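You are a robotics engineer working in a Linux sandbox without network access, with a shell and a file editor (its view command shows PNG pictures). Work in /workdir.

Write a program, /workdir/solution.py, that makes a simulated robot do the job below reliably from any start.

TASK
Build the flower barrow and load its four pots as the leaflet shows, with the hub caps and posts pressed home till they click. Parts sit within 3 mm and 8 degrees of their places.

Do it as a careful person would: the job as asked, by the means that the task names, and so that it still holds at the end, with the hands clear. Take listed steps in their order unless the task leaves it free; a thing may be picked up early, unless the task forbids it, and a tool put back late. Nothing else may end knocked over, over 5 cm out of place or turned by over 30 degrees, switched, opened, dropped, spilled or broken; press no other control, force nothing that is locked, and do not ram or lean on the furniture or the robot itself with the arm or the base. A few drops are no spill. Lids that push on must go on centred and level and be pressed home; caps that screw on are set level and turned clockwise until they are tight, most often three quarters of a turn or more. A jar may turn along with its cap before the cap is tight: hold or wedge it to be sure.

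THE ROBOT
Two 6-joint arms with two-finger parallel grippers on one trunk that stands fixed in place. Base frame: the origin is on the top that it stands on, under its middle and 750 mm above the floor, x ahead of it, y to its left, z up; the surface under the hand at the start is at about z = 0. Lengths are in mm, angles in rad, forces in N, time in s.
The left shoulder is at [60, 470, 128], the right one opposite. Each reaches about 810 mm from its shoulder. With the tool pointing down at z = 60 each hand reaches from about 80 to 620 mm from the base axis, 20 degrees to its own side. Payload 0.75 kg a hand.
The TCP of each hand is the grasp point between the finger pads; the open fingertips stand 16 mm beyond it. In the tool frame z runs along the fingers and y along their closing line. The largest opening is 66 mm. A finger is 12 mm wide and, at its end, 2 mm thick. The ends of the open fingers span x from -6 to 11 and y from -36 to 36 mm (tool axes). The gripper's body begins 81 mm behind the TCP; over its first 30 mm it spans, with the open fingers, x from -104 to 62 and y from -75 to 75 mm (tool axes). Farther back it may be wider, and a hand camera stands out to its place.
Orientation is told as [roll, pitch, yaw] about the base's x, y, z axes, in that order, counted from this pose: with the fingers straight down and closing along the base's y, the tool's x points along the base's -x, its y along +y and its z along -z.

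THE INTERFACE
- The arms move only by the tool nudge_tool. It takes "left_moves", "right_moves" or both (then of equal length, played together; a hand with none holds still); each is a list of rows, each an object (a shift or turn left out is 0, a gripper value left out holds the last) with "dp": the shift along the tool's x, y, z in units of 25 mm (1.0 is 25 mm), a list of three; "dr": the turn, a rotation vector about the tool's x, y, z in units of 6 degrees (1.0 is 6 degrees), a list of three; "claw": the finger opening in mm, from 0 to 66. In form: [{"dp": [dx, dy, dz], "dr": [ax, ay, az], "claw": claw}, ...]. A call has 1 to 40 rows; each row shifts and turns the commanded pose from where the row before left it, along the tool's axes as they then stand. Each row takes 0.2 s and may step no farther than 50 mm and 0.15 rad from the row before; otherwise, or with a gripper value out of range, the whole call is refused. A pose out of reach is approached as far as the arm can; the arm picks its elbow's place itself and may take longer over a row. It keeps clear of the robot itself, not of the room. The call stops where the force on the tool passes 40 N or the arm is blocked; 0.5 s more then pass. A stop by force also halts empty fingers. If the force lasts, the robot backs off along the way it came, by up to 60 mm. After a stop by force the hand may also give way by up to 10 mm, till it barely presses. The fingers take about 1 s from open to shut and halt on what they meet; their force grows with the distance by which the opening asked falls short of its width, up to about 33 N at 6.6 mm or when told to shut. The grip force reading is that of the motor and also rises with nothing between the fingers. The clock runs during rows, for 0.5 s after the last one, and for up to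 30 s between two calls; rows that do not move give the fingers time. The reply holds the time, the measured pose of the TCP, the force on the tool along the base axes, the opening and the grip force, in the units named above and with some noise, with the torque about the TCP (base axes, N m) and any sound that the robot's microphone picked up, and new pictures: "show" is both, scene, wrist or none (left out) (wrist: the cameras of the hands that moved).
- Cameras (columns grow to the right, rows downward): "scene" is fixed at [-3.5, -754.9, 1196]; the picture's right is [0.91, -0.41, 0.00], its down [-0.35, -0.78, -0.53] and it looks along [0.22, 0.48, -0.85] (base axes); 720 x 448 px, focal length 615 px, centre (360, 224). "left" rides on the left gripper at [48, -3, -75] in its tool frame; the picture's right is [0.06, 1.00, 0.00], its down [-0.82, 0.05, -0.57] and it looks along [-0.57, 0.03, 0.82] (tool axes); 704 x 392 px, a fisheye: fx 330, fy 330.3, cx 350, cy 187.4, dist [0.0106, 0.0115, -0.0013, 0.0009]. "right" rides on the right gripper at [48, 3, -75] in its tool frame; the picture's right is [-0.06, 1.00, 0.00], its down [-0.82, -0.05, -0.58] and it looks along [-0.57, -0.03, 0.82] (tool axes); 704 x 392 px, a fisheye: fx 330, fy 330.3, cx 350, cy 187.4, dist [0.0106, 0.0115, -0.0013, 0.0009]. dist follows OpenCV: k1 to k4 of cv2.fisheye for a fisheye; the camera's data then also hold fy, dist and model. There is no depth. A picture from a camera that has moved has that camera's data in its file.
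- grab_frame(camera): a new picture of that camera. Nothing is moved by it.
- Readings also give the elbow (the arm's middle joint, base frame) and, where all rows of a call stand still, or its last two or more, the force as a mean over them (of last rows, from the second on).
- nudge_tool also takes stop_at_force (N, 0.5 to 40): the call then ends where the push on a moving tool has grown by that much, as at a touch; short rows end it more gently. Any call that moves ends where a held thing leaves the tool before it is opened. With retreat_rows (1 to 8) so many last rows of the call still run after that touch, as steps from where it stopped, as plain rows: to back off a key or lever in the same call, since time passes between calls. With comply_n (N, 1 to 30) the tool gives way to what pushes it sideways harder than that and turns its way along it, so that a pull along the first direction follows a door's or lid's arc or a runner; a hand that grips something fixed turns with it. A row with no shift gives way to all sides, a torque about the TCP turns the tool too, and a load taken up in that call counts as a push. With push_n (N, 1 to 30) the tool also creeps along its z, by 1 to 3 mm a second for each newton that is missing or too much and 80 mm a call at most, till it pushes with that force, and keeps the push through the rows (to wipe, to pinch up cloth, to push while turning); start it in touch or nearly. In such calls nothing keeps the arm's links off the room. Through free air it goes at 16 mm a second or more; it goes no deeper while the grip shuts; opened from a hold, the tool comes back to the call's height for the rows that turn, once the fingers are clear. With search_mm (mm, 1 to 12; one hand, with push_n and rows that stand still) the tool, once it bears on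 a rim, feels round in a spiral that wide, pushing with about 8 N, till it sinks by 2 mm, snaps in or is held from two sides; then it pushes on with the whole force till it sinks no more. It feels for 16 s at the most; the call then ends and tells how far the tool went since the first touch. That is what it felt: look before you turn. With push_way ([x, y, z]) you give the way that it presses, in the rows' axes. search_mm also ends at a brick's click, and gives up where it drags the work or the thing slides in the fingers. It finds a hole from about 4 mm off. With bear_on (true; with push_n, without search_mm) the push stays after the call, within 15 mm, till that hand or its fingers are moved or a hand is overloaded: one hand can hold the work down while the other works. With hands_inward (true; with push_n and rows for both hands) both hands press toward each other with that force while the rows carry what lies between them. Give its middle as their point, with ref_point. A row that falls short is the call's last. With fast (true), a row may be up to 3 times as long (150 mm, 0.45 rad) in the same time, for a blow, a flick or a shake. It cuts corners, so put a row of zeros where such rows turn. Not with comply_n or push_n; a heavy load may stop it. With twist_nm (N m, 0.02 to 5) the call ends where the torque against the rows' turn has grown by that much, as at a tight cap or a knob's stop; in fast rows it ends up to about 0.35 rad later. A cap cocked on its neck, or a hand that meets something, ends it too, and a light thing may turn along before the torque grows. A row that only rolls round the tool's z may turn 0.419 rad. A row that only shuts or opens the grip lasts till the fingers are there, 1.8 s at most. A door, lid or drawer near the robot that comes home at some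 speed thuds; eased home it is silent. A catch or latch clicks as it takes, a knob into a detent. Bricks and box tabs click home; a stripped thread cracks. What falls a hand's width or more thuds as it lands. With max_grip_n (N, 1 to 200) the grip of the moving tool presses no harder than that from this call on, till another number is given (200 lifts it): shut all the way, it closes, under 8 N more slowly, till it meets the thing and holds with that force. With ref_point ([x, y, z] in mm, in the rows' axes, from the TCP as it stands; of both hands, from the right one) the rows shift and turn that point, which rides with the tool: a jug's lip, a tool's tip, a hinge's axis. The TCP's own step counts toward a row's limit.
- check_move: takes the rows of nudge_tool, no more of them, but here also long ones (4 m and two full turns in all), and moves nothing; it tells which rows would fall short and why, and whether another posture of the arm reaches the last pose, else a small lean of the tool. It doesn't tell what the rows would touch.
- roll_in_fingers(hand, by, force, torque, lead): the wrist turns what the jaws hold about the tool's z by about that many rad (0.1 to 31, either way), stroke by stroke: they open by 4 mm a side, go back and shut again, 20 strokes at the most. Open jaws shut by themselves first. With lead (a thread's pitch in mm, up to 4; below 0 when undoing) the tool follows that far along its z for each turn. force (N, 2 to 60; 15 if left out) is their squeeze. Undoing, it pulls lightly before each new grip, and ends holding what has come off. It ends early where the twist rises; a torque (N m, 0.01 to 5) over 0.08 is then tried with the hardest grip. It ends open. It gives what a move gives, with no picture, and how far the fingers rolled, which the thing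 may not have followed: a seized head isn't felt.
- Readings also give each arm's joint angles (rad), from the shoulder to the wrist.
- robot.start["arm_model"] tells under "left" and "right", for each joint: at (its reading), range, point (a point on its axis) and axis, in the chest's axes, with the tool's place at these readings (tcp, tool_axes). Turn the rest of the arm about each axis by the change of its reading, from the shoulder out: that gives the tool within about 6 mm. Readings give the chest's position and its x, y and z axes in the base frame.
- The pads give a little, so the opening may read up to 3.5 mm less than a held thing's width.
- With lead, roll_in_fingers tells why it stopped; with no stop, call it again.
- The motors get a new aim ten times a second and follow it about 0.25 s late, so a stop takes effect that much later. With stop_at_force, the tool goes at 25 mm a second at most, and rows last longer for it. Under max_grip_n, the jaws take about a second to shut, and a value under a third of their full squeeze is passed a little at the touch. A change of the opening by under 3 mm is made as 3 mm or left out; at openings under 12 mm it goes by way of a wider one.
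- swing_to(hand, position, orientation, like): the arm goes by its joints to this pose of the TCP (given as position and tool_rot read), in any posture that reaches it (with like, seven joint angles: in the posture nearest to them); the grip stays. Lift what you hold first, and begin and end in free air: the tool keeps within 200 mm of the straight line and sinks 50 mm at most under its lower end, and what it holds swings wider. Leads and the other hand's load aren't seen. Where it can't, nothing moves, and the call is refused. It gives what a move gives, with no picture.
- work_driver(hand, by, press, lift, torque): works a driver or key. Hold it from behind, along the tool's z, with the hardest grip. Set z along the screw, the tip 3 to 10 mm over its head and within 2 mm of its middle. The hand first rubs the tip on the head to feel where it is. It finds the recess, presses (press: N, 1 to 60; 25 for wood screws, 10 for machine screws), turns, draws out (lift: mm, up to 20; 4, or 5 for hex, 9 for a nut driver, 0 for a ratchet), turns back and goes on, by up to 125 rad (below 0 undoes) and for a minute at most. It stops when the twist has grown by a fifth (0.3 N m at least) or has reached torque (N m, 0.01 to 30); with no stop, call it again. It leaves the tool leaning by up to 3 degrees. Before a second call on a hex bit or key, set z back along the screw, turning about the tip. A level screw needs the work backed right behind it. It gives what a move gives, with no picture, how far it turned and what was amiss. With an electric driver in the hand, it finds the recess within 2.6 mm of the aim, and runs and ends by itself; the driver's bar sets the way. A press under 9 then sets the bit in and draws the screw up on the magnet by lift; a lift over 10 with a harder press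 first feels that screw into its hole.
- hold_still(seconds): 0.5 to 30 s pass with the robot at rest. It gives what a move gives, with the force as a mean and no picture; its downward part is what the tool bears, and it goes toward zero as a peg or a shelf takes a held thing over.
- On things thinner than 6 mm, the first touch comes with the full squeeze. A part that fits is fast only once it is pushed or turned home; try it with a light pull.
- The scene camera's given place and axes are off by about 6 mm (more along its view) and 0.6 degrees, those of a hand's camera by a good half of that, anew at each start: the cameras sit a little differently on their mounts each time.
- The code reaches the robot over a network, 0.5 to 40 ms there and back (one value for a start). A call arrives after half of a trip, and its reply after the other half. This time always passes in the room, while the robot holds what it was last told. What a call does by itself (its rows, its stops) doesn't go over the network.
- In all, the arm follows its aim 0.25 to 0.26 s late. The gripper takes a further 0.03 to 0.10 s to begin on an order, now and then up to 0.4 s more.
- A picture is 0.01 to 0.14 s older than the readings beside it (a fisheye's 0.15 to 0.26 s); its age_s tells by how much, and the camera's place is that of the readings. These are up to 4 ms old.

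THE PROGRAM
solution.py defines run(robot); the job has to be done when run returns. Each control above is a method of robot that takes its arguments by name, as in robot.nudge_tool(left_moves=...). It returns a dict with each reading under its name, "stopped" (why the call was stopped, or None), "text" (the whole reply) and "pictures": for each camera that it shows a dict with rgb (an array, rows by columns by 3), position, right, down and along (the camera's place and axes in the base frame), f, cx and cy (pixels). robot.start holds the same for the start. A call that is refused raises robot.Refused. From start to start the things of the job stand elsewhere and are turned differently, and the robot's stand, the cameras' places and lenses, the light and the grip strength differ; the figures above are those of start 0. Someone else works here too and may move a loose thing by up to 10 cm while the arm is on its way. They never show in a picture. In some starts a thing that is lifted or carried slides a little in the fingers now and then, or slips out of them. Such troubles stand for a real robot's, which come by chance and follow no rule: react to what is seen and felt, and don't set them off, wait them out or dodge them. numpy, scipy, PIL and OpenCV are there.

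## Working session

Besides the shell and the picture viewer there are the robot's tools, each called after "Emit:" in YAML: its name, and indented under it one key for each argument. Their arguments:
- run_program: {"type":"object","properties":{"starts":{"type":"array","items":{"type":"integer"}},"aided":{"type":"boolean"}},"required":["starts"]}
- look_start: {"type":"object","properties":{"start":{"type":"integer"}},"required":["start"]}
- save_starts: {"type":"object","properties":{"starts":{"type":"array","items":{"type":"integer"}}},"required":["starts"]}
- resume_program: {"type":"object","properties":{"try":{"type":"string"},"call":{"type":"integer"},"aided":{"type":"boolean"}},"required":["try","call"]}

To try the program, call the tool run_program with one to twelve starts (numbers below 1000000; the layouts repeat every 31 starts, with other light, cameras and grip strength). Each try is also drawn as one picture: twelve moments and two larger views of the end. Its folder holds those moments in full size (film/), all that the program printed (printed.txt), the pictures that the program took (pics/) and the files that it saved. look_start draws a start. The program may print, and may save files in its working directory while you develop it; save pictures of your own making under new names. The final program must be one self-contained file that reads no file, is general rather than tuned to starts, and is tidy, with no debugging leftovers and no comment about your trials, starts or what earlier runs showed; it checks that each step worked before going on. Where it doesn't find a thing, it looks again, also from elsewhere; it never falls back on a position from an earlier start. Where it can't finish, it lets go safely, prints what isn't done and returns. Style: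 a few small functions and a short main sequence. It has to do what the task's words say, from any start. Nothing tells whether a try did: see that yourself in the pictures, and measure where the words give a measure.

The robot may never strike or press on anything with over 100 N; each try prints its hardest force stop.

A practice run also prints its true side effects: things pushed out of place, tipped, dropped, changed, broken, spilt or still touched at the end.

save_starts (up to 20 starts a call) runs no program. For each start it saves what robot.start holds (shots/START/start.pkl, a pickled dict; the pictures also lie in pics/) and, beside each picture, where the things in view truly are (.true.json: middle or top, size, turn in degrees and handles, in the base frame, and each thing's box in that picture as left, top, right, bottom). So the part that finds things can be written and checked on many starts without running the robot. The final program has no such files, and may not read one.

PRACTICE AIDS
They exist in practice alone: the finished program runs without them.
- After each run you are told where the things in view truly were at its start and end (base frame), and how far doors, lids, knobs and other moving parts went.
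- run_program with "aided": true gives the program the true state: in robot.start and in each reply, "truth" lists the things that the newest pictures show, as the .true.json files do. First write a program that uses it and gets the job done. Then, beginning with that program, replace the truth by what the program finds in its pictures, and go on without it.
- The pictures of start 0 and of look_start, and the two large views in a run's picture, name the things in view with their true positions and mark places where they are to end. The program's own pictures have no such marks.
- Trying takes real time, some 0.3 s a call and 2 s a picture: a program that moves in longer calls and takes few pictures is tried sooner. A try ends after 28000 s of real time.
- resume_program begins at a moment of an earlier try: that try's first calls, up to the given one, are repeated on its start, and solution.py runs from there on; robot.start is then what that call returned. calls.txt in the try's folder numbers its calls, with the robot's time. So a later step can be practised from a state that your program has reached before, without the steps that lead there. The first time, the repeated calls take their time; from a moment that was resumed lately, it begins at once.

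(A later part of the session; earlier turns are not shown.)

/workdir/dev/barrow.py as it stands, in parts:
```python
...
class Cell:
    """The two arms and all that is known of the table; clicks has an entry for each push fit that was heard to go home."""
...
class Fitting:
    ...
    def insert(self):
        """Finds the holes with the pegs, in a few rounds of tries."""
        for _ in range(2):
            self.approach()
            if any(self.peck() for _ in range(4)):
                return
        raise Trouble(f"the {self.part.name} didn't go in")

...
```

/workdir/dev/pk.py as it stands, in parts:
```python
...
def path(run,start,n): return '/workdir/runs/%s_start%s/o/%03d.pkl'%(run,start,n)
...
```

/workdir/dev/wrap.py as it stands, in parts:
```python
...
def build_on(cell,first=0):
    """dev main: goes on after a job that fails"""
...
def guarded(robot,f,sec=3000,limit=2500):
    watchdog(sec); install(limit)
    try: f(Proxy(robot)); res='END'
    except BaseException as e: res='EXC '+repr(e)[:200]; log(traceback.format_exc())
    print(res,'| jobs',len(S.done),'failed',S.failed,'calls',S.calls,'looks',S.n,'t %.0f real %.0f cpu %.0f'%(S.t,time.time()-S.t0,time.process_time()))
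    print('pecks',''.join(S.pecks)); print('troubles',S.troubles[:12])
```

Emit:
run_program:
  starts: [1,2,5]
  aided: true

```text
start 1: the program did not end by itself; ended at 317 s after 124 calls; force stops 0; side effects: barrow wheel is still touched; picture: runs/018_start1/film.png
truly, at the start (base frame, mm): barrow body middle [353.0, 11.0, 27.0], turned 132.0 degrees; pink wheel middle [391.0, 317.0, 37.0], turned -78.0 degrees; picket rail middle [249.0, 247.0, 28.0], turned -78.0 degrees; pink wheel middle [408.0, 233.0, 37.0], turned -78.0 degrees; picket rail middle [293.0, 256.0, 28.0], turned -78.0 degrees; white flower pot middle [416.0, -464.0, 25.0], turned -160.0 degrees; blue flower pot middle [201.0, -404.0, 25.0], turned 80.0 degrees; yellow flower pot middle [235.0, -318.0, 25.0], turned -172.0 degrees; purple flower pot middle [254.0, -247.0, 25.0], turned 85.0 degrees; striped awning middle [418.0, -325.0, 12.0], turned -15.0 degrees; shop sign middle [358.0, 216.0, 28.0], turned -78.0 degrees; hub cap middle [178.0, 164.0, 8.0], turned 112.0 degrees; awning post middle [336.0, 321.0, 74.0], turned -78.0 degrees; hub cap middle [178.0, -162.0, 8.0], turned 137.0 degrees; awning post middle [347.0, 267.0, 74.0], turned -78.0 degrees; drilled block middle [323.0, 262.0, 10.0], turned -78.0 degrees
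truly, at the end (base frame, mm): barrow body middle [229.0, -13.0, 27.0], turned -15.0 degrees; pink wheel middle [391.0, 318.0, 50.0], turned -78.0 degrees; picket rail middle [248.0, 246.0, 28.0], turned -78.0 degrees; pink wheel middle [170.0, 60.0, 29.0], turned -15.0 degrees; picket rail middle [292.0, 256.0, 28.0], turned -78.0 degrees; white flower pot middle [416.0, -464.0, 25.0], turned -160.0 degrees; blue flower pot middle [201.0, -404.0, 25.0], turned 80.0 degrees; yellow flower pot middle [235.0, -318.0, 25.0], turned -172.0 degrees; purple flower pot middle [254.0, -247.0, 25.0], turned 85.0 degrees; striped awning middle [418.0, -325.0, 12.0], turned -15.0 degrees; shop sign middle [357.0, 216.0, 28.0], turned -78.0 degrees; hub cap middle [178.0, 164.0, 8.0], turned 112.0 degrees; awning post middle [335.0, 321.0, 74.0], turned -78.0 degrees; hub cap middle [178.0, -162.0, 8.0], turned 137.0 degrees; awning post middle [346.0, 267.0, 74.0], turned -78.0 degrees; drilled block middle [322.0, 262.0, 10.0], turned -78.0 degrees
WATCHDOG

start 2: the program did not end by itself; ended at 319 s after 113 calls; force stops 0; side effects: barrow body is still touched; barrow wheel is still touched; picture: runs/018_start2/film.png
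truly, at the start (base frame, mm): barrow body middle [334.0, -77.0, 27.0], turned -73.0 degrees; pink wheel middle [318.0, 231.0, 37.0], turned -116.0 degrees; picket rail middle [163.0, 261.0, 28.0], turned -116.0 degrees; pink wheel middle [280.0, 154.0, 37.0], turned -116.0 degrees; picket rail middle [203.0, 242.0, 28.0], turned -116.0 degrees; white flower pot middle [237.0, -509.0, 25.0], turned -62.0 degrees; blue flower pot middle [126.0, -108.0, 25.0], turned -173.0 degrees; yellow flower pot middle [210.0, -19.0, 25.0], turned -166.0 degrees; purple flower pot middle [182.0, -305.0, 25.0], turned -29.0 degrees; striped awning middle [395.0, -370.0, 12.0], turned -90.0 degrees; shop sign middle [230.0, 171.0, 28.0], turned -116.0 degrees; hub cap middle [280.0, -388.0, 8.0], turned -132.0 degrees; awning post middle [277.0, 267.0, 74.0], turned -116.0 degrees; hub cap middle [110.0, -362.0, 8.0], turned -28.0 degrees; awning post middle [253.0, 218.0, 74.0], turned -116.0 degrees; drilled block middle [230.0, 229.0, 10.0], turned -116.0 degrees
truly, at the end (base frame, mm): barrow body middle [209.0, 16.0, 27.0], turned 165.0 degrees; pink wheel middle [318.0, 231.0, 37.0], turned -116.0 degrees; picket rail middle [163.0, 261.0, 28.0], turned -116.0 degrees; pink wheel middle [265.0, -68.0, 30.0], turned 165.0 degrees; picket rail middle [203.0, 242.0, 28.0], turned -116.0 degrees; white flower pot middle [237.0, -509.0, 25.0], turned -62.0 degrees; blue flower pot middle [126.0, -108.0, 25.0], turned -173.0 degrees; yellow flower pot middle [119.0, -213.0, 25.0], turned 153.0 degrees; purple flower pot middle [182.0, -305.0, 25.0], turned -29.0 degrees; striped awning middle [395.0, -370.0, 12.0], turned -90.0 degrees; shop sign middle [230.0, 171.0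, 28.0], turned -116.0 degrees; hub cap middle [280.0, -388.0, 8.0], turned -132.0 degrees; awning post middle [277.0, 267.0, 74.0], turned -116.0 degrees; hub cap middle [110.0, -362.0, 8.0], turned -28.0 degrees; awning post middle [253.0, 218.0, 74.0], turned -116.0 degrees; drilled block middle [230.0, 229.0, 10.0], turned -116.0 degrees
WATCHDOG

start 5: the program did not end by itself; ended at 345 s after 127 calls; force stops 0; side effects: barrow wheel is still touched; picture: runs/018_start5/film.png
truly, at the start (base frame, mm): barrow body middle [229.0, -165.0, 27.0], turned 0.0 degrees; pink wheel middle [418.0, 120.0, 37.0], turned -95.0 degrees; picket rail middle [262.0, 93.0, 28.0], turned -95.0 degrees; pink wheel middle [410.0, 34.0, 37.0], turned -95.0 degrees; picket rail middle [307.0, 89.0, 28.0], turned -95.0 degrees; white flower pot middle [220.0, -248.0, 25.0], turned -119.0 degrees; blue flower pot middle [281.0, -85.0, 25.0], turned 100.0 degrees; yellow flower pot middle [82.0, -291.0, 25.0], turned -122.0 degrees; purple flower pot middle [370.0, -70.0, 25.0], turned 82.0 degrees; striped awning middle [327.0, -416.0, 12.0], turned -79.0 degrees; shop sign middle [357.0, 32.0, 28.0], turned -95.0 degrees; hub cap middle [213.0, -64.0, 8.0], turned 89.0 degrees; awning post middle [366.0, 139.0, 74.0], turned -95.0 degrees; hub cap middle [225.0, -449.0, 8.0], turned -107.0 degrees; awning post middle [361.0, 84.0, 74.0], turned -95.0 degrees; drilled block middle [337.0, 86.0, 10.0], turned -95.0 degrees
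truly, at the end (base frame, mm): barrow body middle [211.0, -62.0, 27.0], turned -31.0 degrees; pink wheel middle [418.0, 120.0, 37.0], turned -95.0 degrees; picket rail middle [262.0, 93.0, 28.0], turned -95.0 degrees; pink wheel middle [410.0, 34.0, 51.0], turned -95.0 degrees; picket rail middle [307.0, 89.0, 28.0], turned -95.0 degrees; white flower pot middle [220.0, -248.0, 25.0], turned -119.0 degrees; blue flower pot middle [194.0, -342.0, 25.0], turned -136.0 degrees; yellow flower pot middle [82.0, -291.0, 25.0], turned -122.0 degrees; purple flower pot middle [370.0, -70.0, 25.0], turned 82.0 degrees; striped awning middle [327.0, -416.0, 12.0], turned -79.0 degrees; shop sign middle [357.0, 32.0, 28.0], turned -95.0 degrees; hub cap middle [395.0, -269.0, 8.0], turned 14.0 degrees; awning post middle [366.0, 139.0, 74.0], turned -95.0 degrees; hub cap middle [225.0, -449.0, 8.0], turned -107.0 degrees; awning post middle [361.0, 84.0, 74.0], turned -95.0 degrees; drilled block middle [336.0, 86.0, 10.0], turned -95.0 degrees
WATCHDOG
```

```bash
cd /workdir; cat lv.sh; ./lv.sh 018 1 "JOB wheel 1" 110 190; grep -c REFUSED runs/018_start*/log.txt; grep -h TROUBLE runs/018_start*/log.txt
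```

```text
#!/bin/sh
# lv.sh RUN START PATTERN NLINES
grep -A${4:-60} -m1 -e "$3" /workdir/runs/$1_start$2/log.txt | cut -c1-5,12- | sed -e 's/  */ /g' -e 's/\[ /[/g' -e 's/ \]/]/g' -e 's/-0\. /0 /g' -e 's/-0\.\]/0]/g' -e 's/est-true //' -e 's/rot \[[^]]*\] //' | cut -c1-${5:-150}
 72 === JOB wheel 1 real 284s cpu 25s
 72 do_job wheel 1
 72 take_hold left wheel 1 [3.5 -31. 0.] 8
 73 claw l 66 -> 65.9 F [-0.1 -1.5 1.3]
 74 move l 28 to [408.6 249.1 122.] err [-2.2 -0.3 -1.4] F [3.2 -3.1 0.4] w 65.9 
 75 LOOK #28 left
 75 search block q 0.78 n 47 moved [-0.5 -1.7 -1.4 0.2 0.1 0.1] [[1.3 1. -1.4] yaw -0.4 tilt 0.2/0]
 75 search wheel 1 q 0.83 n 70 moved [0.4 -0.1 -0.2 -0.1 0.4 0] [[1.8 0.1 -1.2] yaw -0.8 tilt 89.9/90]
 76 claw l 22 -> 22.4 F [0.6 -0.6 -2.2]
 77 move l 4 to [409.7 233.1 78.3] err [-0.7 -0.3 2.4] F [-0.1 -0.8 1.7] w 22.4 
 78 move l 3 to [409.7 233.1 55.8] err [0.5 0.4 0.3] F [-0.3 0. 1.8] w 22.4 
 79 claw l 0 -> 7.0 F [-0.7 -0.3 6.4]
 80 move l 4 to [410.2 233.7 68.9] err [0.9 -0.7 -0.3] F [-0.2 0.5 -1.9] w 7.0 
 81 move l 3 to [411.1 233. 93.6] err [1.4 -1. 0.4] F [1.4 -0.8 -2.9] w 7.0 
 81 steady right [6.7 -6.7 66.9] 18
 82 move r 13 to [222.5 -32.4 126.5] err [-0.4 -2.3 -1.6] F [-1.5 -1.6 0.2] w 65.9 
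 83 LOOK #29 right
 83 search body q 0.83 n 286 moved [0.4 0.6 -0.3 -0.2 0 0.1] [[1.4 0.2 -0.3] yaw 0.1 tilt 0.2/0]
 84 claw r 0 -> 0.0 F [-0.6 -1.7 0.1]
 85 move r 6 to [210.1 -9.2 68.1] err [-1.6 -2.1 -4.] F [-1.7 -3.4 -0.1] w 0.0 
 86 move r 1 to [210.1 -9.2 68.1] err [1.7 1.2 0.2] F [-0.4 0.2 -1.7] w 0.0 
 87 move r 3 to [210.1 -9.2 60.1] err [0.9 2.5 2.3] F [0.8 -1.6 6.3] w 0.0 
 88 PUSH r 18 moved [0.7 4.2 -0.3] F [0.4 -7.7 20.8]
 88 approach
 89 move l 18 to [178. 85.3 81.1] err [-1.1 -0.1 0.4] F [0.7 -1.5 -0.6] w 7.0 
 90 LOOK #30 left
 90 sight_load wheel 1 q 0.88 n 71 moved [-0.1 -1.3 -0.2 -0.4 0 0.1] [[1.1 -1.1 0.9] yaw -0.0 tilt 90.4/90]
 90 search body q 0.75 n 179 moved [0.2 -0.6 -0.5 -0.2 -0.2 -0.3] [[1.3 -1.5 -0.5] yaw -0.2 tilt 0.3/0]
 90 -> approach None offsets [-1.5 -34.9 26.5]
 90 peck
 91 move l 3 to [178.4 85.1 46.8] err [1.4 0.3 0.] F [-0.4 0.4 5.1] w 7.0 
 92 move l 1 to [177.5 81.7 46.8] err [0.3 0. 0.5] F [-0.6 2.7 -0.6] w 7.0 
 93 move l 1 to [176.7 78.8 46.8] err [0.8 -1.3 0.7] F [-0.3 3.4 0.7] w 7.0 
 93 look
 94 LOOK #31 left
 94 sight_load wheel 1 q 0.82 n 73 moved [-0.1 -0.2 -0.2 -0.5 0 0.1] [[0.8 -1.3 0] yaw -0.3 tilt 90.9/90]
 94 search body q 0.84 n 166 moved [-0.1 -0.1 0.2 0.1 -0.2 -0.1] [[1.1 -1.6 -0.2] yaw -0.3 tilt 0.4/0]
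 94 -> look None offsets [1.2 -0.8 19.]
 95 move l 1 to [176.1 76.9 46.8] err [-1.4 0.9 0.3] F [-1.2 2.9 -1.4] w 7.0 
 96 move l 1 to [176.1 76.9 46.8] err [1.4 0.5 0.5] F [-1.3 2.8 -0.3] w 7.0 
 97 move l 1 to [176.1 76.9 46.8] err [1.2 0.4 0.2] F [1.5 -1.9 10.5] w 7.0 
 98 move l 1 to [176.1 76.9 46.8] err [-1.9 -0.8 0.3] F [0.4 2.1 0.2] w 7.0 
 99 move l 5 to [174.9 72.5 46.8] err [-0.5 -0.4 2.1] F [0.5 8.3 -8.9] w 7.0 push [-1.6 -5.8 0.]
 99 offsets [-0.4 -2.1 13.4] mateF [-0.8 -3.2 20.5]
 100 move l 13 to [174.9 72.5 46.8] err [-1.7 -4.5 1.5] F [-2. 3.8 -0.8] w 7.0 push [-1.6 -5.8 0.]
 100 offsets [-0.4 -1.5 9.1] mateF [0.4 -2.6 19.7]
 100 look
 101 LOOK #32 left
 101 sight_load wheel 1 q 0.80 n 72 moved [0. 0.1 -0.3 -0.6 0.4 -0.1] [[1.5 -1.8 0.5] yaw -0.8 tilt 91.3/90]
 101 search body q 0.77 n 120 moved [-0.1 0.3 -0.1 -0.1 0 0.1] [[1.1 -2.3 -0.2] yaw -0.2 tilt 0.5/0]
 101 -> look None offsets [-0.2 -1.5 8.4]
 101 -> peck True offsets [-0.2 -1.5 8.4]
 101 push_home
 102 PUSH l 4 moved [-2.3 -8.6 -0.4] F [-1.3 8. 0.3]
 102 offsets [-0.2 -1.1 -0.4] mateF [-0.1 -3.7 20.]
 102 look
 103 LOOK #33 left
 103 sight_load wheel 1 q 0.83 n 70 moved [0 0 0. 0.1 -0.1 0.1] [[1.2 -1.3 0.1] yaw -0.6 tilt 90.9/90]
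 103 search body q 0.78 n 139 moved [-0.1 0.6 0.1 0.1 0. 0.2] [[1.1 -1.6 -0.1] yaw -0.1 tilt 0.4/0]
 103 -> look None offsets [0.1 -0.9 -0.8]
 103 -> push_home None offsets [0.1 -0.9 -0.8]
 104 relax l moved [0 0. 0.] F [0.5 0.5 0.4] 
 104 withdraw left 14.0
 105 claw l 14.0 -> 14.1 F [1.1 -2. 0.]
 106 move l 5 to [170.9 59.4 72.8] err [-0.3 1.3 -0.2] F [0.5 0.3 -1.9] w 14.1 
 107 move l 4 to [170.5 60.6 112.5] err [0. 0.5 -0.5] F [-0.1 -0.6 -1.7] w 14.1 
 108 relax r moved [0.3 -0.1 0.5] F [-1.4 -2.2 -0.1] 
 108 withdraw right 0
 109 claw r 0 -> 0.0 F [0. -0.3 0.]
 110 move r 4 to [215.7 -8.5 85.4] err [1. 3.6 -2.8] F [-0.4 -0.4 -2.6] w 0.0 
 111 move r 4 to [223.4 -17.6 117.5] err [1.9 1.8 -1.5] F [-0.3 0.5 -2.8] w 0.0 
 111 seated left
 112 LOOK #34 left
 112 search body q 0.83 n 199 moved [-0.3 0.2 0.1 0 0.2 0] [[1. -1.4 -0.1] yaw -0.1 tilt 0.3/0]
 112 search wheel 1 q 0.88 n 70 moved [-0.2 0.3 0.3 -0.1 -0.3 0.] [[0.9 -0.7 1.1] yaw -0.4 tilt 91.0/90]
 112 -> seated True offsets [0. 0. 0.]
 113 move r 14 to [246.5 -420. 279.] err [-2.8 0.9 1.9] F [1.3 0.8 2.3] w 0.0 
 114 move l 13 to [246.5 420. 279.] err [-3.3 1.2 1.6] F [0.8 -0.4 1.1] w 14.1 
 114 === JOB wheel 2 real 414s cpu 26s
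 114 do_job wheel 2
 114 take_hold left wheel 2 [-3.5 31. 0.] 8
 115 claw l 66 -> 65.9 F [1.8 -0.7 1.8]
 116 move l 12 to [385.7 351.8 114.3] err [-0.3 -1. -1.8] F [-0.1 0.3 1.5] w 65.9 
 117 LOOK #35 left
 117 search block q 0.86 n 94 moved [0. -0.8 0.4 -0.3 0.1 -0.6] [[0.6 0.8 0.4] yaw -1.0 tilt 0.3/0]
 117 search wheel 2 q 0.88 n 72 moved [-0.2 -0.3 0.5 0.2 0.2 0.] [[1.2 -0.1 -0.3] yaw -0.4 tilt 89.8/90]
 118 claw l 22 -> 22.4 F [-1. -0.5 1.9]
 119 move l 4 to [387.7 339.5 69.7] err [1.8 0.3 0.5] F [-0.4 0.1 1.7] w 22.4 
 120 move l 2 to [389.4 330.7 50.9] err [-2.2 -0.6 0.6] F [0.1 -0.2 1.5] w 22.4 
 121 move l 1 to [389.4 330.7 50.9] err [1.8 -1.1 0.1] F [-3. -1.3 1.5] w 22.4 
 122 move l 1 to [389.4 330.7 50.9] err [-1.4 0.3 -2.4] F [3. 0.2 -2.4] w 22.4 
 123 claw l 0 -> 7.0 F [1.6 -0.6 0.1]
runs/018_start1/log.txt:0
runs/018_start2/log.txt:0
runs/018_start5/log.txt:0
   9   19.6   TROUBLE the left hand's views of the body don't agree
```

```bash
cd /workdir; cat src/e_things.py src/h_plans.py
```

```text
# ---------------------------------------------------------------- the things

UPRIGHT = [np.eye(4)]
ROUND = [spin("z", a) for a in range(0, 360, 15)]
EITHER_WAY = ROUND[::12]
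LEANS = (0, 12, -12, 24, -24)
FLAT = spin("x", 90)


class Kind:
    """What parts of one sort have in common.

    bulk: rough boxes (x, y and z ranges) or upright cylinders (radius, z range) to keep clear of
    grips: the ways to hold it, as (tool pose in its axes, width there, drawback)
    spins: the turns that leave it looking the same
    rests: the ways it can lie on the table
    pegs: the points that must meet their holes, and depth: how far these go in
    play: how much wider than the part the fingers open to take it
    snaps: whether it clicks home
    """

    def __init__(self, shape, bulk, grips=(), spins=EITHER_WAY, rests=UPRIGHT, pegs=(), depth=0, play=14, snaps=False):
        self.shape, self.grips, self.spins, self.rests = shape, grips, spins, rests
        self.pegs, self.depth, self.play, self.snaps = np.array(pegs, float), depth, play, snaps
        self.bulk, skin = [], Shape(11)
        for *across, zs in bulk:
            ranges = np.array([*across, zs] if len(across) == 2 else [(-across[0], across[0])] * 2 + [zs], float)
            self.bulk.append((shift(*ranges.mean(1)), np.diff(ranges).ravel() / 2, len(across) == 1))
            if len(across) == 2:
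                skin.box(*ranges)
            else:
                for z in np.linspace(*zs, 2 + (zs[1] - zs[0]) // 15):
                    skin.ring(z * Z, Z, across[0])
        self.balls = np.c_[skin.points, np.zeros(len(skin.points))]


def grips(pinch, width, tilts, drawback=0, axes=np.eye(4)):
    """Grips at a point, the first tilt being the best."""
    return [(axes @ grip(pinch, tilt), width, drawback + abs(tilt - tilts[0]) / 5) for tilt in tilts]


def flat_grips(pinch, width):
    """Grips across a plate that lies on either face, at either end."""
    x, y, z = pinch
    return [way for i, k in product(SIDES, SIDES) for way in grips((i * x, k * y, z), width, (0,), 15, spin("x", 90 * k))]


def pot_kind(clay, flowers):
    return Kind(pot_shape(clay, flowers), [(21.5, (0, 36)), (15, (36, 50))], grips((0, 0, 30), 42.5, LEANS + (35, -35)), ROUND,
                UPRIGHT + [shift(z=11.6) @ spin("y", 71)], [(0, 0, 0)], 9)


BODY = Kind(body_shape(), [((-120, 120), (-40, 40), (0, 54)), ((-63, -47), (-69, 69), (22, 38)), ((120, 162), (-32, 32), (44, 53))],
            grips((0, 0, 53.5), 20, LEANS, 0, spin("z", 90)) + grips((0, 0, 53.5), 20, LEANS, 0, spin("z", -90)), UPRIGHT, play=20)
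BLOCK = Kind(block_shape(), [((-85, 85), (-100, 100), (0, 20))])
WHEEL = Kind(wheel_shape(), [(29, (-4, 4))], grips((0, 0, 20), 8, (0,), 0, FLAT) + grips((0, 0, 3.5), 58, (50, 45), 10),
             ROUND + [spin("x", 180) @ s for s in ROUND], [shift(z=4), shift(z=29) @ FLAT], [(0, 0, 0)], 16)
CAP = Kind(cap_shape(), [(9, (0, 16))], grips((0, 0, 11.5), 18, (54, 50, 46)) + grips((0, 0, 9), 18, LEANS + (135, -135), 5),
           ROUND, UPRIGHT + [shift(z=9) @ FLAT, shift(z=16) @ FLAT @ FLAT], [(0, 0, 0)], 8, 18, True)
POTS = {"white pot": pot_kind(PALE, PINK), "blue pot": pot_kind(BLUE, YELLOW),
        "yellow pot": pot_kind(YELLOW, PURPLE), "purple pot": pot_kind(PURPLE, PALE)}
RAIL = Kind(rail_shape(), [((-85, 85), (-3, 3), (-8, 25))],
            [way for x in (0, 50, -50) for way in grips((x, 0, 18), 6, (0, -8, 8), abs(x) / 8)] + flat_grips((43.6, 12, 2), 24.5),
            rests=[shift(z=3) @ FLAT], pegs=[(65, 0, -8), (-65, 0, -8)], depth=8)
POST = Kind(post_shape(), [(6, (-8, 116))], grips((0, 0, 66), 12, LEANS) + grips((-2, 0, 66), 12, (45,), 12) + grips((2, 0, 66), 12, (-45,), 12),
            ROUND, [shift(y=54, z=6) @ FLAT], [(0, 0, -8)], 8, 18, True)
AWNING = Kind(awning_shape(), [((-122, 122), (-30, 30), (0, 23))],
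              [way for x in (0, 45, -45, 85, -85) for way in grips((x, 0, 9), 59, LEANS, abs(x) / 3)], pegs=[(108, 0, 12), (-108, 0, 12)], depth=11)
SIGN = Kind(sign_shape(), [((-35, 35), (-2, 2), (-9, 24))],
            [way for x in (0, 16, -16) for way in grips((x, 0, 15), 4, LEANS, abs(x) / 4)] + flat_grips((24, 12, 3), 24),
            rests=[shift(z=2) @ FLAT], pegs=[(10, 0, -9), (-10, 0, -9)], depth=9)
LEAFLET = Kind(leaflet_shape(), [((15 * i, 193), (-213, 213), (0, 29 * i + 29)) for i in range(9)])
STAND = Kind(Shape(), [(48, (0, 110)), ((-250, 15), (-28, 28), (0, 600))])
FOOT = Kind(Shape(), [(104, (0, 18)), (74, (0, 85)), (62, (0, 170)), ((-200, -60), (-52, 52), (0, 65))])
UNSEEN = Kind(Shape(), [((-100, 700), (-650, 650), (0, 140)), ((440, 700), (-340, 340), (0, 200)), ((475, 700), (-340, 340), (0, 265))])
BARROW = Kind(Shape(), [((-122, 122), (-40, 40), (0, 170)), ((-84, -26), (-78, 78), (0, 59)), ((120, 162), (-32, 32), (0, 53))])

ON_TABLE = {"body": BODY, "block": BLOCK, "awning": AWNING, "leaflet": LEAFLET, **POTS, "cap 1": CAP, "cap 2": CAP}
ON_BLOCK = {"wheel 1": (WHEEL, shift(46, 78, 37) @ FLAT), "wheel 2": (WHEEL, shift(-40, 78, 37) @ FLAT),
            "rail 1": (RAIL, shift(0, -75, 20)), "rail 2": (RAIL, shift(0, -30, 20)),
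            "post 1": (POST, shift(0, 25, 20)), "post 2": (POST, shift(-55, 25, 20)), "sign": (SIGN, shift(52, 25, 20))}


class Thing:
    """A thing with its pose relative to what carries it: another thing, a hand or (None) the table.

    While it is lost, its pose is where it was last; its homes are the (carrier, pose) that it may have dropped into.
    """

    def __init__(self, name, kind, local=np.eye(4), parent=None, lost=False):
        self.name, self.kind, self.local, self.parent, self.lost = name, kind, local, parent, lost
        self.homes = [(parent, local)] if parent else []

    @property
    def pose(self):
        return self.local if self.parent is None else self.parent.pose @ self.local

    @property
    def root(self):
        return self.parent.root if isinstance(self.parent, Thing) else self

    def put(self, pose, parent):
        self.local, self.parent = rigid(pose if parent is None else inverse(parent.pose) @ pose), parent

    def rides_on(self, carrier):
        return self is carrier or self.parent is carrier or isinstance(self.parent, Thing) and self.parent.rides_on(carrier)

    def ground(self):
        """Takes out the small tilt and rise that sightings have given to the body or the block under it."""
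        if self.root.kind in (BODY, BLOCK) and self.root.parent is None:
            self.root.local = level(self.root.local)


class Room:
    """What an arm has to keep clear of: the table, these things, and the balls that cover the other arm."""

    def __init__(self, things, others=np.zeros((0, 4))):
        bulk = [(thing.pose @ box, half, round_) for thing in things for box, half, round_ in thing.kind.bulk]
        self.frames = np.array([inverse(box)[:3] for box, _, _ in bulk]).reshape(-1, 3, 4)
        self.halves = np.array([half for _, half, _ in bulk]).reshape(-1, 3)
        self.rounds, self.others = np.array([round_ for _, _, round_ in bulk], bool), others

    def gap(self, balls, fine=False, table=True):
        """The least clearance; if fine, that of small balls counts for more, as fingertips may go near."""
        middle = balls[:, :3].mean(0)
        reach = norm(balls[:, :3] - middle).max() + 70
        near = norm(np.maximum(abs(self.frames @ np.append(middle, 1)) - self.halves, 0)) < reach
        gaps = balls[:, 2] if table else np.full(len(balls), 99.0)
        if near.any():
            local = abs(self.frames[near, :, :3] @ balls[:, :3].T + self.frames[near, :, 3:])
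            rounds = self.rounds[near]
            local[rounds, 0], local[rounds, 1] = np.hypot(local[rounds, 0], local[rounds, 1]), 0
            out = local - self.halves[near, :, None]
            gaps = np.minimum(gaps, (np.sqrt((np.maximum(out, 0) ** 2).sum(1)) + np.minimum(out.max(1), 0)).min(0))
        others = self.others[norm(self.others[:, :3] - middle) < reach + 55]
        if len(others):
            gaps = np.minimum(gaps, (cdist(balls[:, :3], others[:, :3]) - others[:, 3] - 6).min(1))
        gaps = gaps - balls[:, 3]
        return (gaps / np.clip(balls[:, 3] / 6, 0.25, 1)).min() if fine else gaps.min()

    def gap_to(self, thing, pose):
        return self.gap(move_balls(pose, thing.kind.balls), table=False)


class Cell:
    """The two arms and all that is known of the table; clicks has an entry for each push fit that was heard to go home."""

    def __init__(self, robot):
        self.clicks = []
        self.left, self.right = self.arms = Arm(robot, "left", self.clicks), Arm(robot, "right", self.clicks)
        self.left.mate, self.right.mate = self.right, self.left
        self.things = [Thing(name, kind, shift(z=-999), lost=True) for name, kind in ON_TABLE.items()]
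        self.things += [Thing(name, kind, slot, self["block"]) for name, (kind, slot) in ON_BLOCK.items()]
        self.things += [Thing("foot", FOOT, shift(*arm.shoulder[:2])) for arm in self.arms]
        self.things += [Thing("stand", STAND), Thing("unseen", UNSEEN)]
        self.dice, self.done, self.handled = np.random.default_rng(0), [], self["body"]

    def __getitem__(self, name):
        return next(thing for thing in self.things if thing.name == name)

    def riders(self, carrier):
        return [thing for thing in self.things if thing.rides_on(carrier)]

    def load(self, arm):
        return next((thing for thing in self.things if thing.parent is arm), None)

    def laden_hand(self, arm):
        back = inverse(arm.pose)
        return np.vstack([hand_balls(round(arm.width))] + [move_balls(back @ t.pose, t.kind.balls) for t in self.riders(arm)])

    def room(self, arm):
        return Room([t for t in self.things if not t.rides_on(arm)], arm.mate.filled([arm.mate.pose], arm.mate.width))

    def standing(self, without=()):
        """The things that no hand holds."""
        return [t for t in self.things if t.root.parent is None and not any(map(t.rides_on, without))]

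    def scenery(self, without=()):
        shape = Shape()
        for thing in self.things:
            if not (thing in without or thing.lost or thing.root.lost):
                shape.include(thing.kind.shape, thing.pose)
        return shape

    def cover(self, view, without=()):
        """Everything that may hide something in a view."""
        return self.scenery(without).include(view.hands)

    def route(self, arm, goal):
        """Joint angles that lead to the goal, clear of everything."""
        room, hand, start = self.room(arm), self.laden_hand(arm), arm.joints
        ends = [(arm.forward(q), room.gap(arm.balls(q, hand))) for q in (start, goal)]

        def clear(joints):
            pose = arm.forward(joints)
            needed = min([14] + [gap - 1.5 + 0.15 * apart(pose, end) for end, gap in ends])
            return room.gap(arm.balls(joints, hand)) > needed

        def passable(a, b):
            return all(map(clear, self.dice.permutation(between(arm, [a, b]))))

        if passable(start, goal):
            return between(arm, [start, goal])
        trees = [[start]], [[goal]]
        for attempt in range(600):
            mine, theirs = trees[attempt % 2], trees[1 - attempt % 2]
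            if attempt < 10:
                way, corner = mine[0], raised(arm, mine[0][0], 110 + 50 * (attempt // 2))
            else:
                way = mine[self.dice.integers(len(mine))]
                corner = withdrawn(arm, way[-1], self.dice)
            if corner is not None and passable(way[-1], corner):
                mine.append(way + [corner])
                for other in sorted(theirs, key=lambda other: len(other) + norm(other[-1] - corner))[:5]:
                    if passable(corner, other[-1]):
                        return between(arm, (mine[-1] + other[::-1])[::1 - 2 * (attempt % 2)])
        raise NoWay(f"the {arm.name} arm finds no clear way")

    def travel(self, arm, goal):
        joints = arm.backward(goal)
        if comfort(joints) < -0.05:
            raise Trouble(f"the {arm.name} arm can't reach its goal")
        arm.follow(self.route(arm, joints))

    def park(self, arm):
        rest = shift(250, -420 * arm.side, 290) @ DOWN
        if apart(arm.pose, rest) > 40:
            self.travel(arm, rest)

    def park_both(self):
        with suppress(NoWay):
            self.park(self.right)
        self.park(self.left)
        self.park(self.right)


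def raised(arm, joints, height):
    """The joints with the tool lifted to this height, drawn in as far as the reach demands."""
    pose = arm.forward(joints)
    inward = unit((arm.shoulder - pose[:3, 3]) * [1, 1, 0])
    for draw in range(0, 160, 10):
        lifted = arm.backward(shift(*draw * inward + max(0, height - pose[2, 3]) * Z) @ pose)
        if height > pose[2, 3] and comfort(lifted) >= min(0, comfort(joints)) and abs(lifted - joints).max() < 1.6:
            return lifted
    return None


def withdrawn(arm, joints, dice):
    """The joints after a random step, most often up, back along the tool or toward the shoulder."""
    pose = arm.forward(joints)
    ways = np.array([Z, -pose[:3, 2], unit((arm.shoulder - pose[:3, 3]) * [1, 1, 0]), unit(dice.normal(size=3))])
    moved = arm.backward(shift(*dice.random(4) ** 2 * 130 @ ways) @ pose)
    if moved is None or abs(moved - joints).max() > 1.6:
        return None
    return np.clip(moved + dice.normal(0, [0.1, 0, 0, 0.3, 0.3, 0.8]) * (dice.random() < 0.4), LOWEST, HIGHEST)


def between(arm, corners):
    """Short steps from corner to corner, with a pause at each."""
    path = []
    for a, b in zip(corners, corners[1:]):
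        count = int(max(apart(arm.forward(a), arm.forward(b)) / 32, abs(b - a).max() / 0.125)) + 1
        path += [a + (b - a) * (i + 1) / count for i in range(count)] + [b]
    return path[:-1]


# ---------------------------------------------------------------- planning

class Job:
    """A part and its seat on a base, the force to feel for that with, and where and how hard to hold the deck down."""

    def __init__(self, name, seat, base="body", touch=7, steady_at=(), weight=14):
        self.name, self.seat, self.base, self.touch, self.steady_at, self.weight = name, seat, base, touch, steady_at, weight
        self.on_body = seat if base == "body" else AWNING_SEAT @ seat


def on_axle(side, out):
    return shift(-55, side * out, 30) @ spin("x", -90 * side)


AWNING_SEAT = shift(z=147)
OVER_AXLE = ((-50, 0), (-50, 22), (-50, -22), (0, 0))
HANDLE_END = ((108, 0), (104, 26), (104, -26))
JOBS = [Job("wheel 1", on_axle(1, 56.3), touch=6, steady_at=OVER_AXLE, weight=18),
        Job("wheel 2", on_axle(-1, 56.3), touch=6, steady_at=OVER_AXLE, weight=18),
        Job("cap 1", on_axle(1, 60.5), touch=8, steady_at=OVER_AXLE, weight=25),
        Job("cap 2", on_axle(-1, 60.5), touch=8, steady_at=OVER_AXLE, weight=25),
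        Job("white pot", shift(-75, 0, 45)), Job("blue pot", shift(-25, 0, 45)),
        Job("yellow pot", shift(25, 0, 45)), Job("purple pot", shift(75, 0, 45)),
        Job("rail 1", shift(0, -32, 54)), Job("rail 2", shift(0, 32, 54)),
        Job("post 1", shift(-108, 0, 54), steady_at=HANDLE_END), Job("post 2", shift(108, 0, 54)),
        Job("awning", AWNING_SEAT), Job("sign", shift(z=23), base="awning")]
NO_BALLS = np.zeros((0, 4))


class Way:
    """A way to handle a part: the arm and its hold, the part's spins where it is taken and put, and the other hand's hold."""

    def __init__(self, arm, hold, width, drawback):
        self.arm, self.hold, self.width, self.drawback = arm, hold, width, drawback
        self.taken = self.put = np.eye(4)
        self.steadying = self.filled = None

    def rate_take(self, room, kind, pose):
        poses = [(take_poses(pose @ s @ self.hold), s) for s in kind.spins]
        score, self.taken = max(((ease(self.arm, room, tools, self.width + kind.play), s) for tools, s in poses), key=first)
        return score

    def puts(self, room, kind, place):
        """Yields (ease, spin) for each way round that the part can be put in its place."""
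        for s in kind.spins:
            score = ease(self.arm, room, put_poses(kind, place, s @ self.hold), self.width + 7)
            if score >= 0:
                yield score, s

    def take(self, cell, part, lodged=False):
        """Takes the part, unless it is lodged out of where it is, and gives it the axes that it will have in its place."""
        part.local = part.local @ self.taken @ inverse(self.put)
        cell.park(self.arm.mate)
        if part.parent is not self.arm:
            take_hold(cell, self.arm, part, self.put @ self.hold, self.width)
            if not lodged:
                lift(self.arm)


def all_ways(cell, kind):
    return [Way(arm, *way) for arm, way in product(cell.arms, kind.grips)]


def takes(cell, part, without=()):
    """(ease, way) for each way to have a part in a hand."""
    if part.parent in cell.arms:
        return [(30, Way(part.parent, inverse(part.local), part.parent.width, 0))]
    room = Room(cell.standing([part, *without]))
    ways = [(way.rate_take(room, part.kind, part.pose), way) for way in all_ways(cell, part.kind) if not cell.load(way.arm)]
    return [way for way in ways if way[0] >= 0]


def clearance(one, other):
    """The gap between the larger balls of two arms."""
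    one, other = one[one[:, 3] > 4], other[other[:, 3] > 4]
    return (cdist(one[:, :3], other[:, :3]) - one[:, 3:] - other[:, 3]).min() - 6


class Site:
    """The body at a pose among other things."""

    def __init__(self, pose, things):
        self.pose, self.around, self.room = pose, Room(things), Room(things + [Thing("body", BODY, pose)])
        self.steadyings = cache(self.find_steadyings)

    def find_steadyings(self, arm, spots):
        """The ways, best first, to press on the deck at one of these spots: (ease, hold, balls that the arm fills)."""
        ways = []
        for (rank, (x, y)), tilt, s in product(enumerate(spots), (0, 20, -20, 38, -38), ROUND[::3]):
            hold = shift(x, y, 58.5 + abs(tilt) / 20) @ s @ grip((0, 0, 0), tilt)
            poses = [self.pose @ hold, backed_off(self.pose @ hold, 1.5)]
            score = ease(arm, self.around, poses, 0) * (1 - rank / 12 - abs(tilt) / 200)
            if score > 0:
                ways.append((score, hold, arm.filled(poses, 0)))
        return sorted(ways, key=first, reverse=True) if spots else [(99, None, None)]

    def rate_fitting(self, job, kind, way, enough=99):
        """How well a part can be fitted this way, with the other hand's help; notes the best spin and help in the way."""
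        best, place = -1.0, self.pose @ job.on_body
        for score, s in way.puts(self.room, kind, place):
            if score > best:
                tools = put_poses(kind, place, s @ way.hold)
                filled = way.arm.filled(tools, way.width + 7)
                filled = np.vstack([filled, move_balls(backed_off(tools[0], 3) @ inverse(tools[0]), filled[-len(filled) // 3:])])
            for its_score, hold, balls in self.steadyings(way.arm.mate, job.steady_at):
                joint_score = min(score, its_score)
                if joint_score <= best:
                    break
                joint_score = joint_score if hold is None else min(joint_score, 2 * clearance(filled, balls))
                if joint_score > max(0, best):
                    best, way.put, way.steadying, way.filled = joint_score, s, hold, filled
            if best > enough:
                break
        return best


def site_of(cell, job):
    """The body where it stands. The fingers fit between the pots, so these don't count for a rail."""
    part, body = cell[job.name], cell["body"]
    pots = [cell[name] for name in POTS if part.kind is RAIL and cell[name].parent is body]
    return Site(body.pose, [thing for thing in cell.standing([part] + pots) if thing is not body])


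def plan_job(cell, job, lodged):
    """The best way to take a part and fit it, or None."""
    part, site, ways = cell[job.name], site_of(cell, job), []
    for take, way in [(30, way) for way in all_ways(cell, part.kind)] if lodged else takes(cell, part):
        put = site.rate_fitting(job, part.kind, way)
        way.taken = way.put if lodged else way.taken
        if put >= 0:
            ways.append((min(take, put) + put / 4 - way.drawback, way))
    return max(ways, key=first, default=(0, None))[1]


def rate_site(site, jobs, takers):
    """How well the jobs can be done at a site, and the balls that the hands then fill."""
    scores, filled = [], []
    for job in jobs:
        kind, ways = takers[job.name]
        best = (-1.0, None)
        for way in ways:
            share = 1 - way.drawback / 80
            if best[0] < 22 * share:
                best = max(best, (site.rate_fitting(job, kind, way, 24) * share, way.filled), key=first)
        if best[0] < 4:
            return -99, None
        scores.append(best[0])
        filled.append(best[1])
    return min(scores) + np.mean(scores) / 2, np.vstack(filled)


def takers_of(cell, job):
    """The part's kind, and the ways to hold it in its turn; those that need it moved first come last."""
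    part, gone = cell[job.name], [cell["body"]] + [cell[j.name] for j in JOBS[:JOBS.index(job)]]
    direct = [way for score, way in takes(cell, part, gone) if score > 3]
    moved = [Way(way.arm, way.hold, way.width, way.drawback + 30) for way in all_ways(cell, part.kind)]
    return part.kind, sorted(direct + moved * (part.parent is None or not direct), key=lambda way: way.drawback)


def in_the_way(things, spot):
    barrow = Room([Thing("barrow", BARROW, spot)])
    return [t for t in things if t.parent is None and barrow.gap_to(t, t.pose) < (45 if t.kind is AWNING else 20)]


def make_room(cell, jobs):
    """Stands the body where these jobs can be done, after clearing that spot."""
    body = cell["body"]
    empty_hands(cell, body)
    things, takers, rated = cell.standing([body]), {job.name: takers_of(cell, job) for job in jobs}, []
    spots = [shift(x, y) @ spin("z", a) for x, y, a in product(range(170, 320, 20), range(-110, 71, 20), range(0, 360, 15))]
    spots.sort(key=lambda spot: norm((spot[:2, 3] - [230, 0]) * [1, 1.3]) + 90 * abs(spot[1, 0]))
    for spot in [level(body.pose)] + spots:
        blocking = in_the_way(things, spot)
        if all(t.kind.grips for t in blocking):
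            score, filled = rate_site(Site(spot, [t for t in things if t not in blocking]), jobs, takers)
            if score > 0:
                rated.append((score - 4 * len(blocking) + 2 * (apart(spot, level(body.pose)) < 0.01), spot, blocking, filled))
        if len(rated) == 16:
            break
    if not rated:
        raise Trouble("there is no room to work on the barrow")
    _, spot, blocking, filled = max(rated, key=first)
    for thing in sorted(blocking, key=lambda t: t.kind is AWNING):
        if not carry(cell, thing, free_spots(cell, thing, spot, filled)):
            raise Trouble(f"the {thing.name} can't be moved out of the way")
    if (body.parent or apart(spot, level(body.pose)) > 0.01) and not carry(cell, body, [spot]):
        raise Trouble("the body can't be moved")


def free_spots(cell, thing, barrow_at, filled=NO_BALLS, near=(280, -260)):
    """Yields poses, best first, in which a loose thing can lie clear of everything."""
    room = Room(cell.standing([thing]) + [Thing("barrow", BARROW, barrow_at)], filled)
    for rest in [rest for rest in thing.kind.rests if rest[2, 3] < 15]:
        turns = [0] if thing.kind.pegs.size == 3 and rest[2, 2] == 1 else range(0, 180, 30)
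        spots = [shift(x, y) @ spin("z", a) @ rest for x, y, a in product(range(120, 500, 25), range(-440, 300, 25), turns)]
        spots = [(room.gap_to(thing, spot), spot) for spot in spots]
        yield from (spot for gap, spot in sorted(spots, key=lambda way: apart(way[1], shift(*near)) / 12 - min(60, way[0])) if gap > 25)


def carry(cell, thing, spots):
    """Picks a thing up and stands it on the first of these spots that can be reached; tells whether there was one."""
    room, ways = Room(cell.standing([thing])), takes(cell, thing)
    for spot in islice(spots, 200 * bool(ways)):
        puts = [(min(take, put) - way.drawback, way, s) for take, way in ways for put, s in way.puts(room, thing.kind, spot) if put > 3]
        if puts:
            _, way, way.put = max(puts, key=first)
            way.take(cell, thing)
            set_down(cell, way.arm, thing, spot)
            return True
    return False


def empty_hands(cell, but=None):
    """Puts down whatever else the hands hold."""
    for arm in cell.arms:
        load = cell.load(arm)
        if load not in (None, but) and not carry(cell, load, free_spots(cell, load, cell["body"].pose)):
            shed(cell, arm)


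def meeting_poses(giver, given, taken):
    """The poses of a part, in the air between the arms, at which hands with these two holds can meet."""
    down, across = unit(given[:3, 2] + taken[:3, 2]), unit(given[:3, 2] - taken[:3, 2]) * giver.side
    axes = np.eye(4)
    axes[:3, :3] = [np.cross(across, -down), across, -down]
    spots = (shift(220, 0, 170), shift(220, 0, 270), shift(240, -150, 170)) if abs(given[:3, 2] @ taken[:3, 2]) < 0.6 else ()
    return [spot @ spin("z", a) @ axes for spot, a in product(spots, (0, 25, -25))]


def hand_over(cell, part, wanted):
    """Passes a part to the other hand, which takes it in one of the wanted ways; tells whether that could be done."""
    room, kind, meetings = Room(cell.standing([part])), part.kind, []
    for (take, give), way, s in product(takes(cell, part), wanted, kind.spins[::len(kind.spins) // 12 + 1]):
        given, taken = give.taken @ give.hold, s @ way.hold
        if way.arm is give.arm.mate and norm(apply(given, PINCH) - apply(taken, PINCH)) > 30:
            for pose in meeting_poses(give.arm, given, taken):
                giving, taking = [pose @ given, backed_off(pose @ given, 1.3)], take_poses(pose @ taken)
                score = min(take, ease(give.arm, room, giving, OPEN), ease(way.arm, room, taking, OPEN))
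                if score > 0:
                    score = min(score, 12 + 2 * clearance(give.arm.filled(giving, give.width), way.arm.filled(taking, way.width)))
                    meetings.append((score - way.drawback / 2, score, give, way, taken, pose))
    _, score, give, way, taken, pose = max(meetings, key=first, default=[0] * 6)
    if score > 0:
        give.put = give.taken
        give.take(cell, part)
        cell.travel(give.arm, pose @ inverse(part.local))
        sight_load(cell, give.arm.look(), part)
        take_hold(cell, way.arm, part, taken, way.width)
        withdraw(give.arm, give.width + 16)
    return score > 0


def make_way(cell, job):
    """Lays the part elsewhere, passes it to the other hand or moves the barrow, so that a job becomes possible."""
    part, site, body = cell[job.name], site_of(cell, job), cell["body"]
    wanted = [way for way in all_ways(cell, part.kind) if site.rate_fitting(job, part.kind, way, 15) > 2]
    if wanted:
        room, near = Room(cell.standing([part])), (200, np.mean([way.arm.shoulder[1] for way in wanted]) / 3)
        spots = free_spots(cell, part, body.pose, near=near) if part.kind not in (RAIL, SIGN) else ()
        if carry(cell, part, (spot for spot in spots if any(way.rate_take(room, part.kind, spot) > 10 for way in wanted))):
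            return
    if not hand_over(cell, part, wanted):
        make_room(cell, JOBS[JOBS.index(job):])
```

```bash
cd /workdir; cat > solution.py <<'E'
import sys; sys.path.insert(0,'/workdir/dev')
import wrap, barrow as B
def run(robot): wrap.guarded(robot, lambda r: wrap.build_on(B.Cell(r)), 3600, 1500)
E
rm -rf src_019; cp -r src src_019
```

```text
(no output)
```

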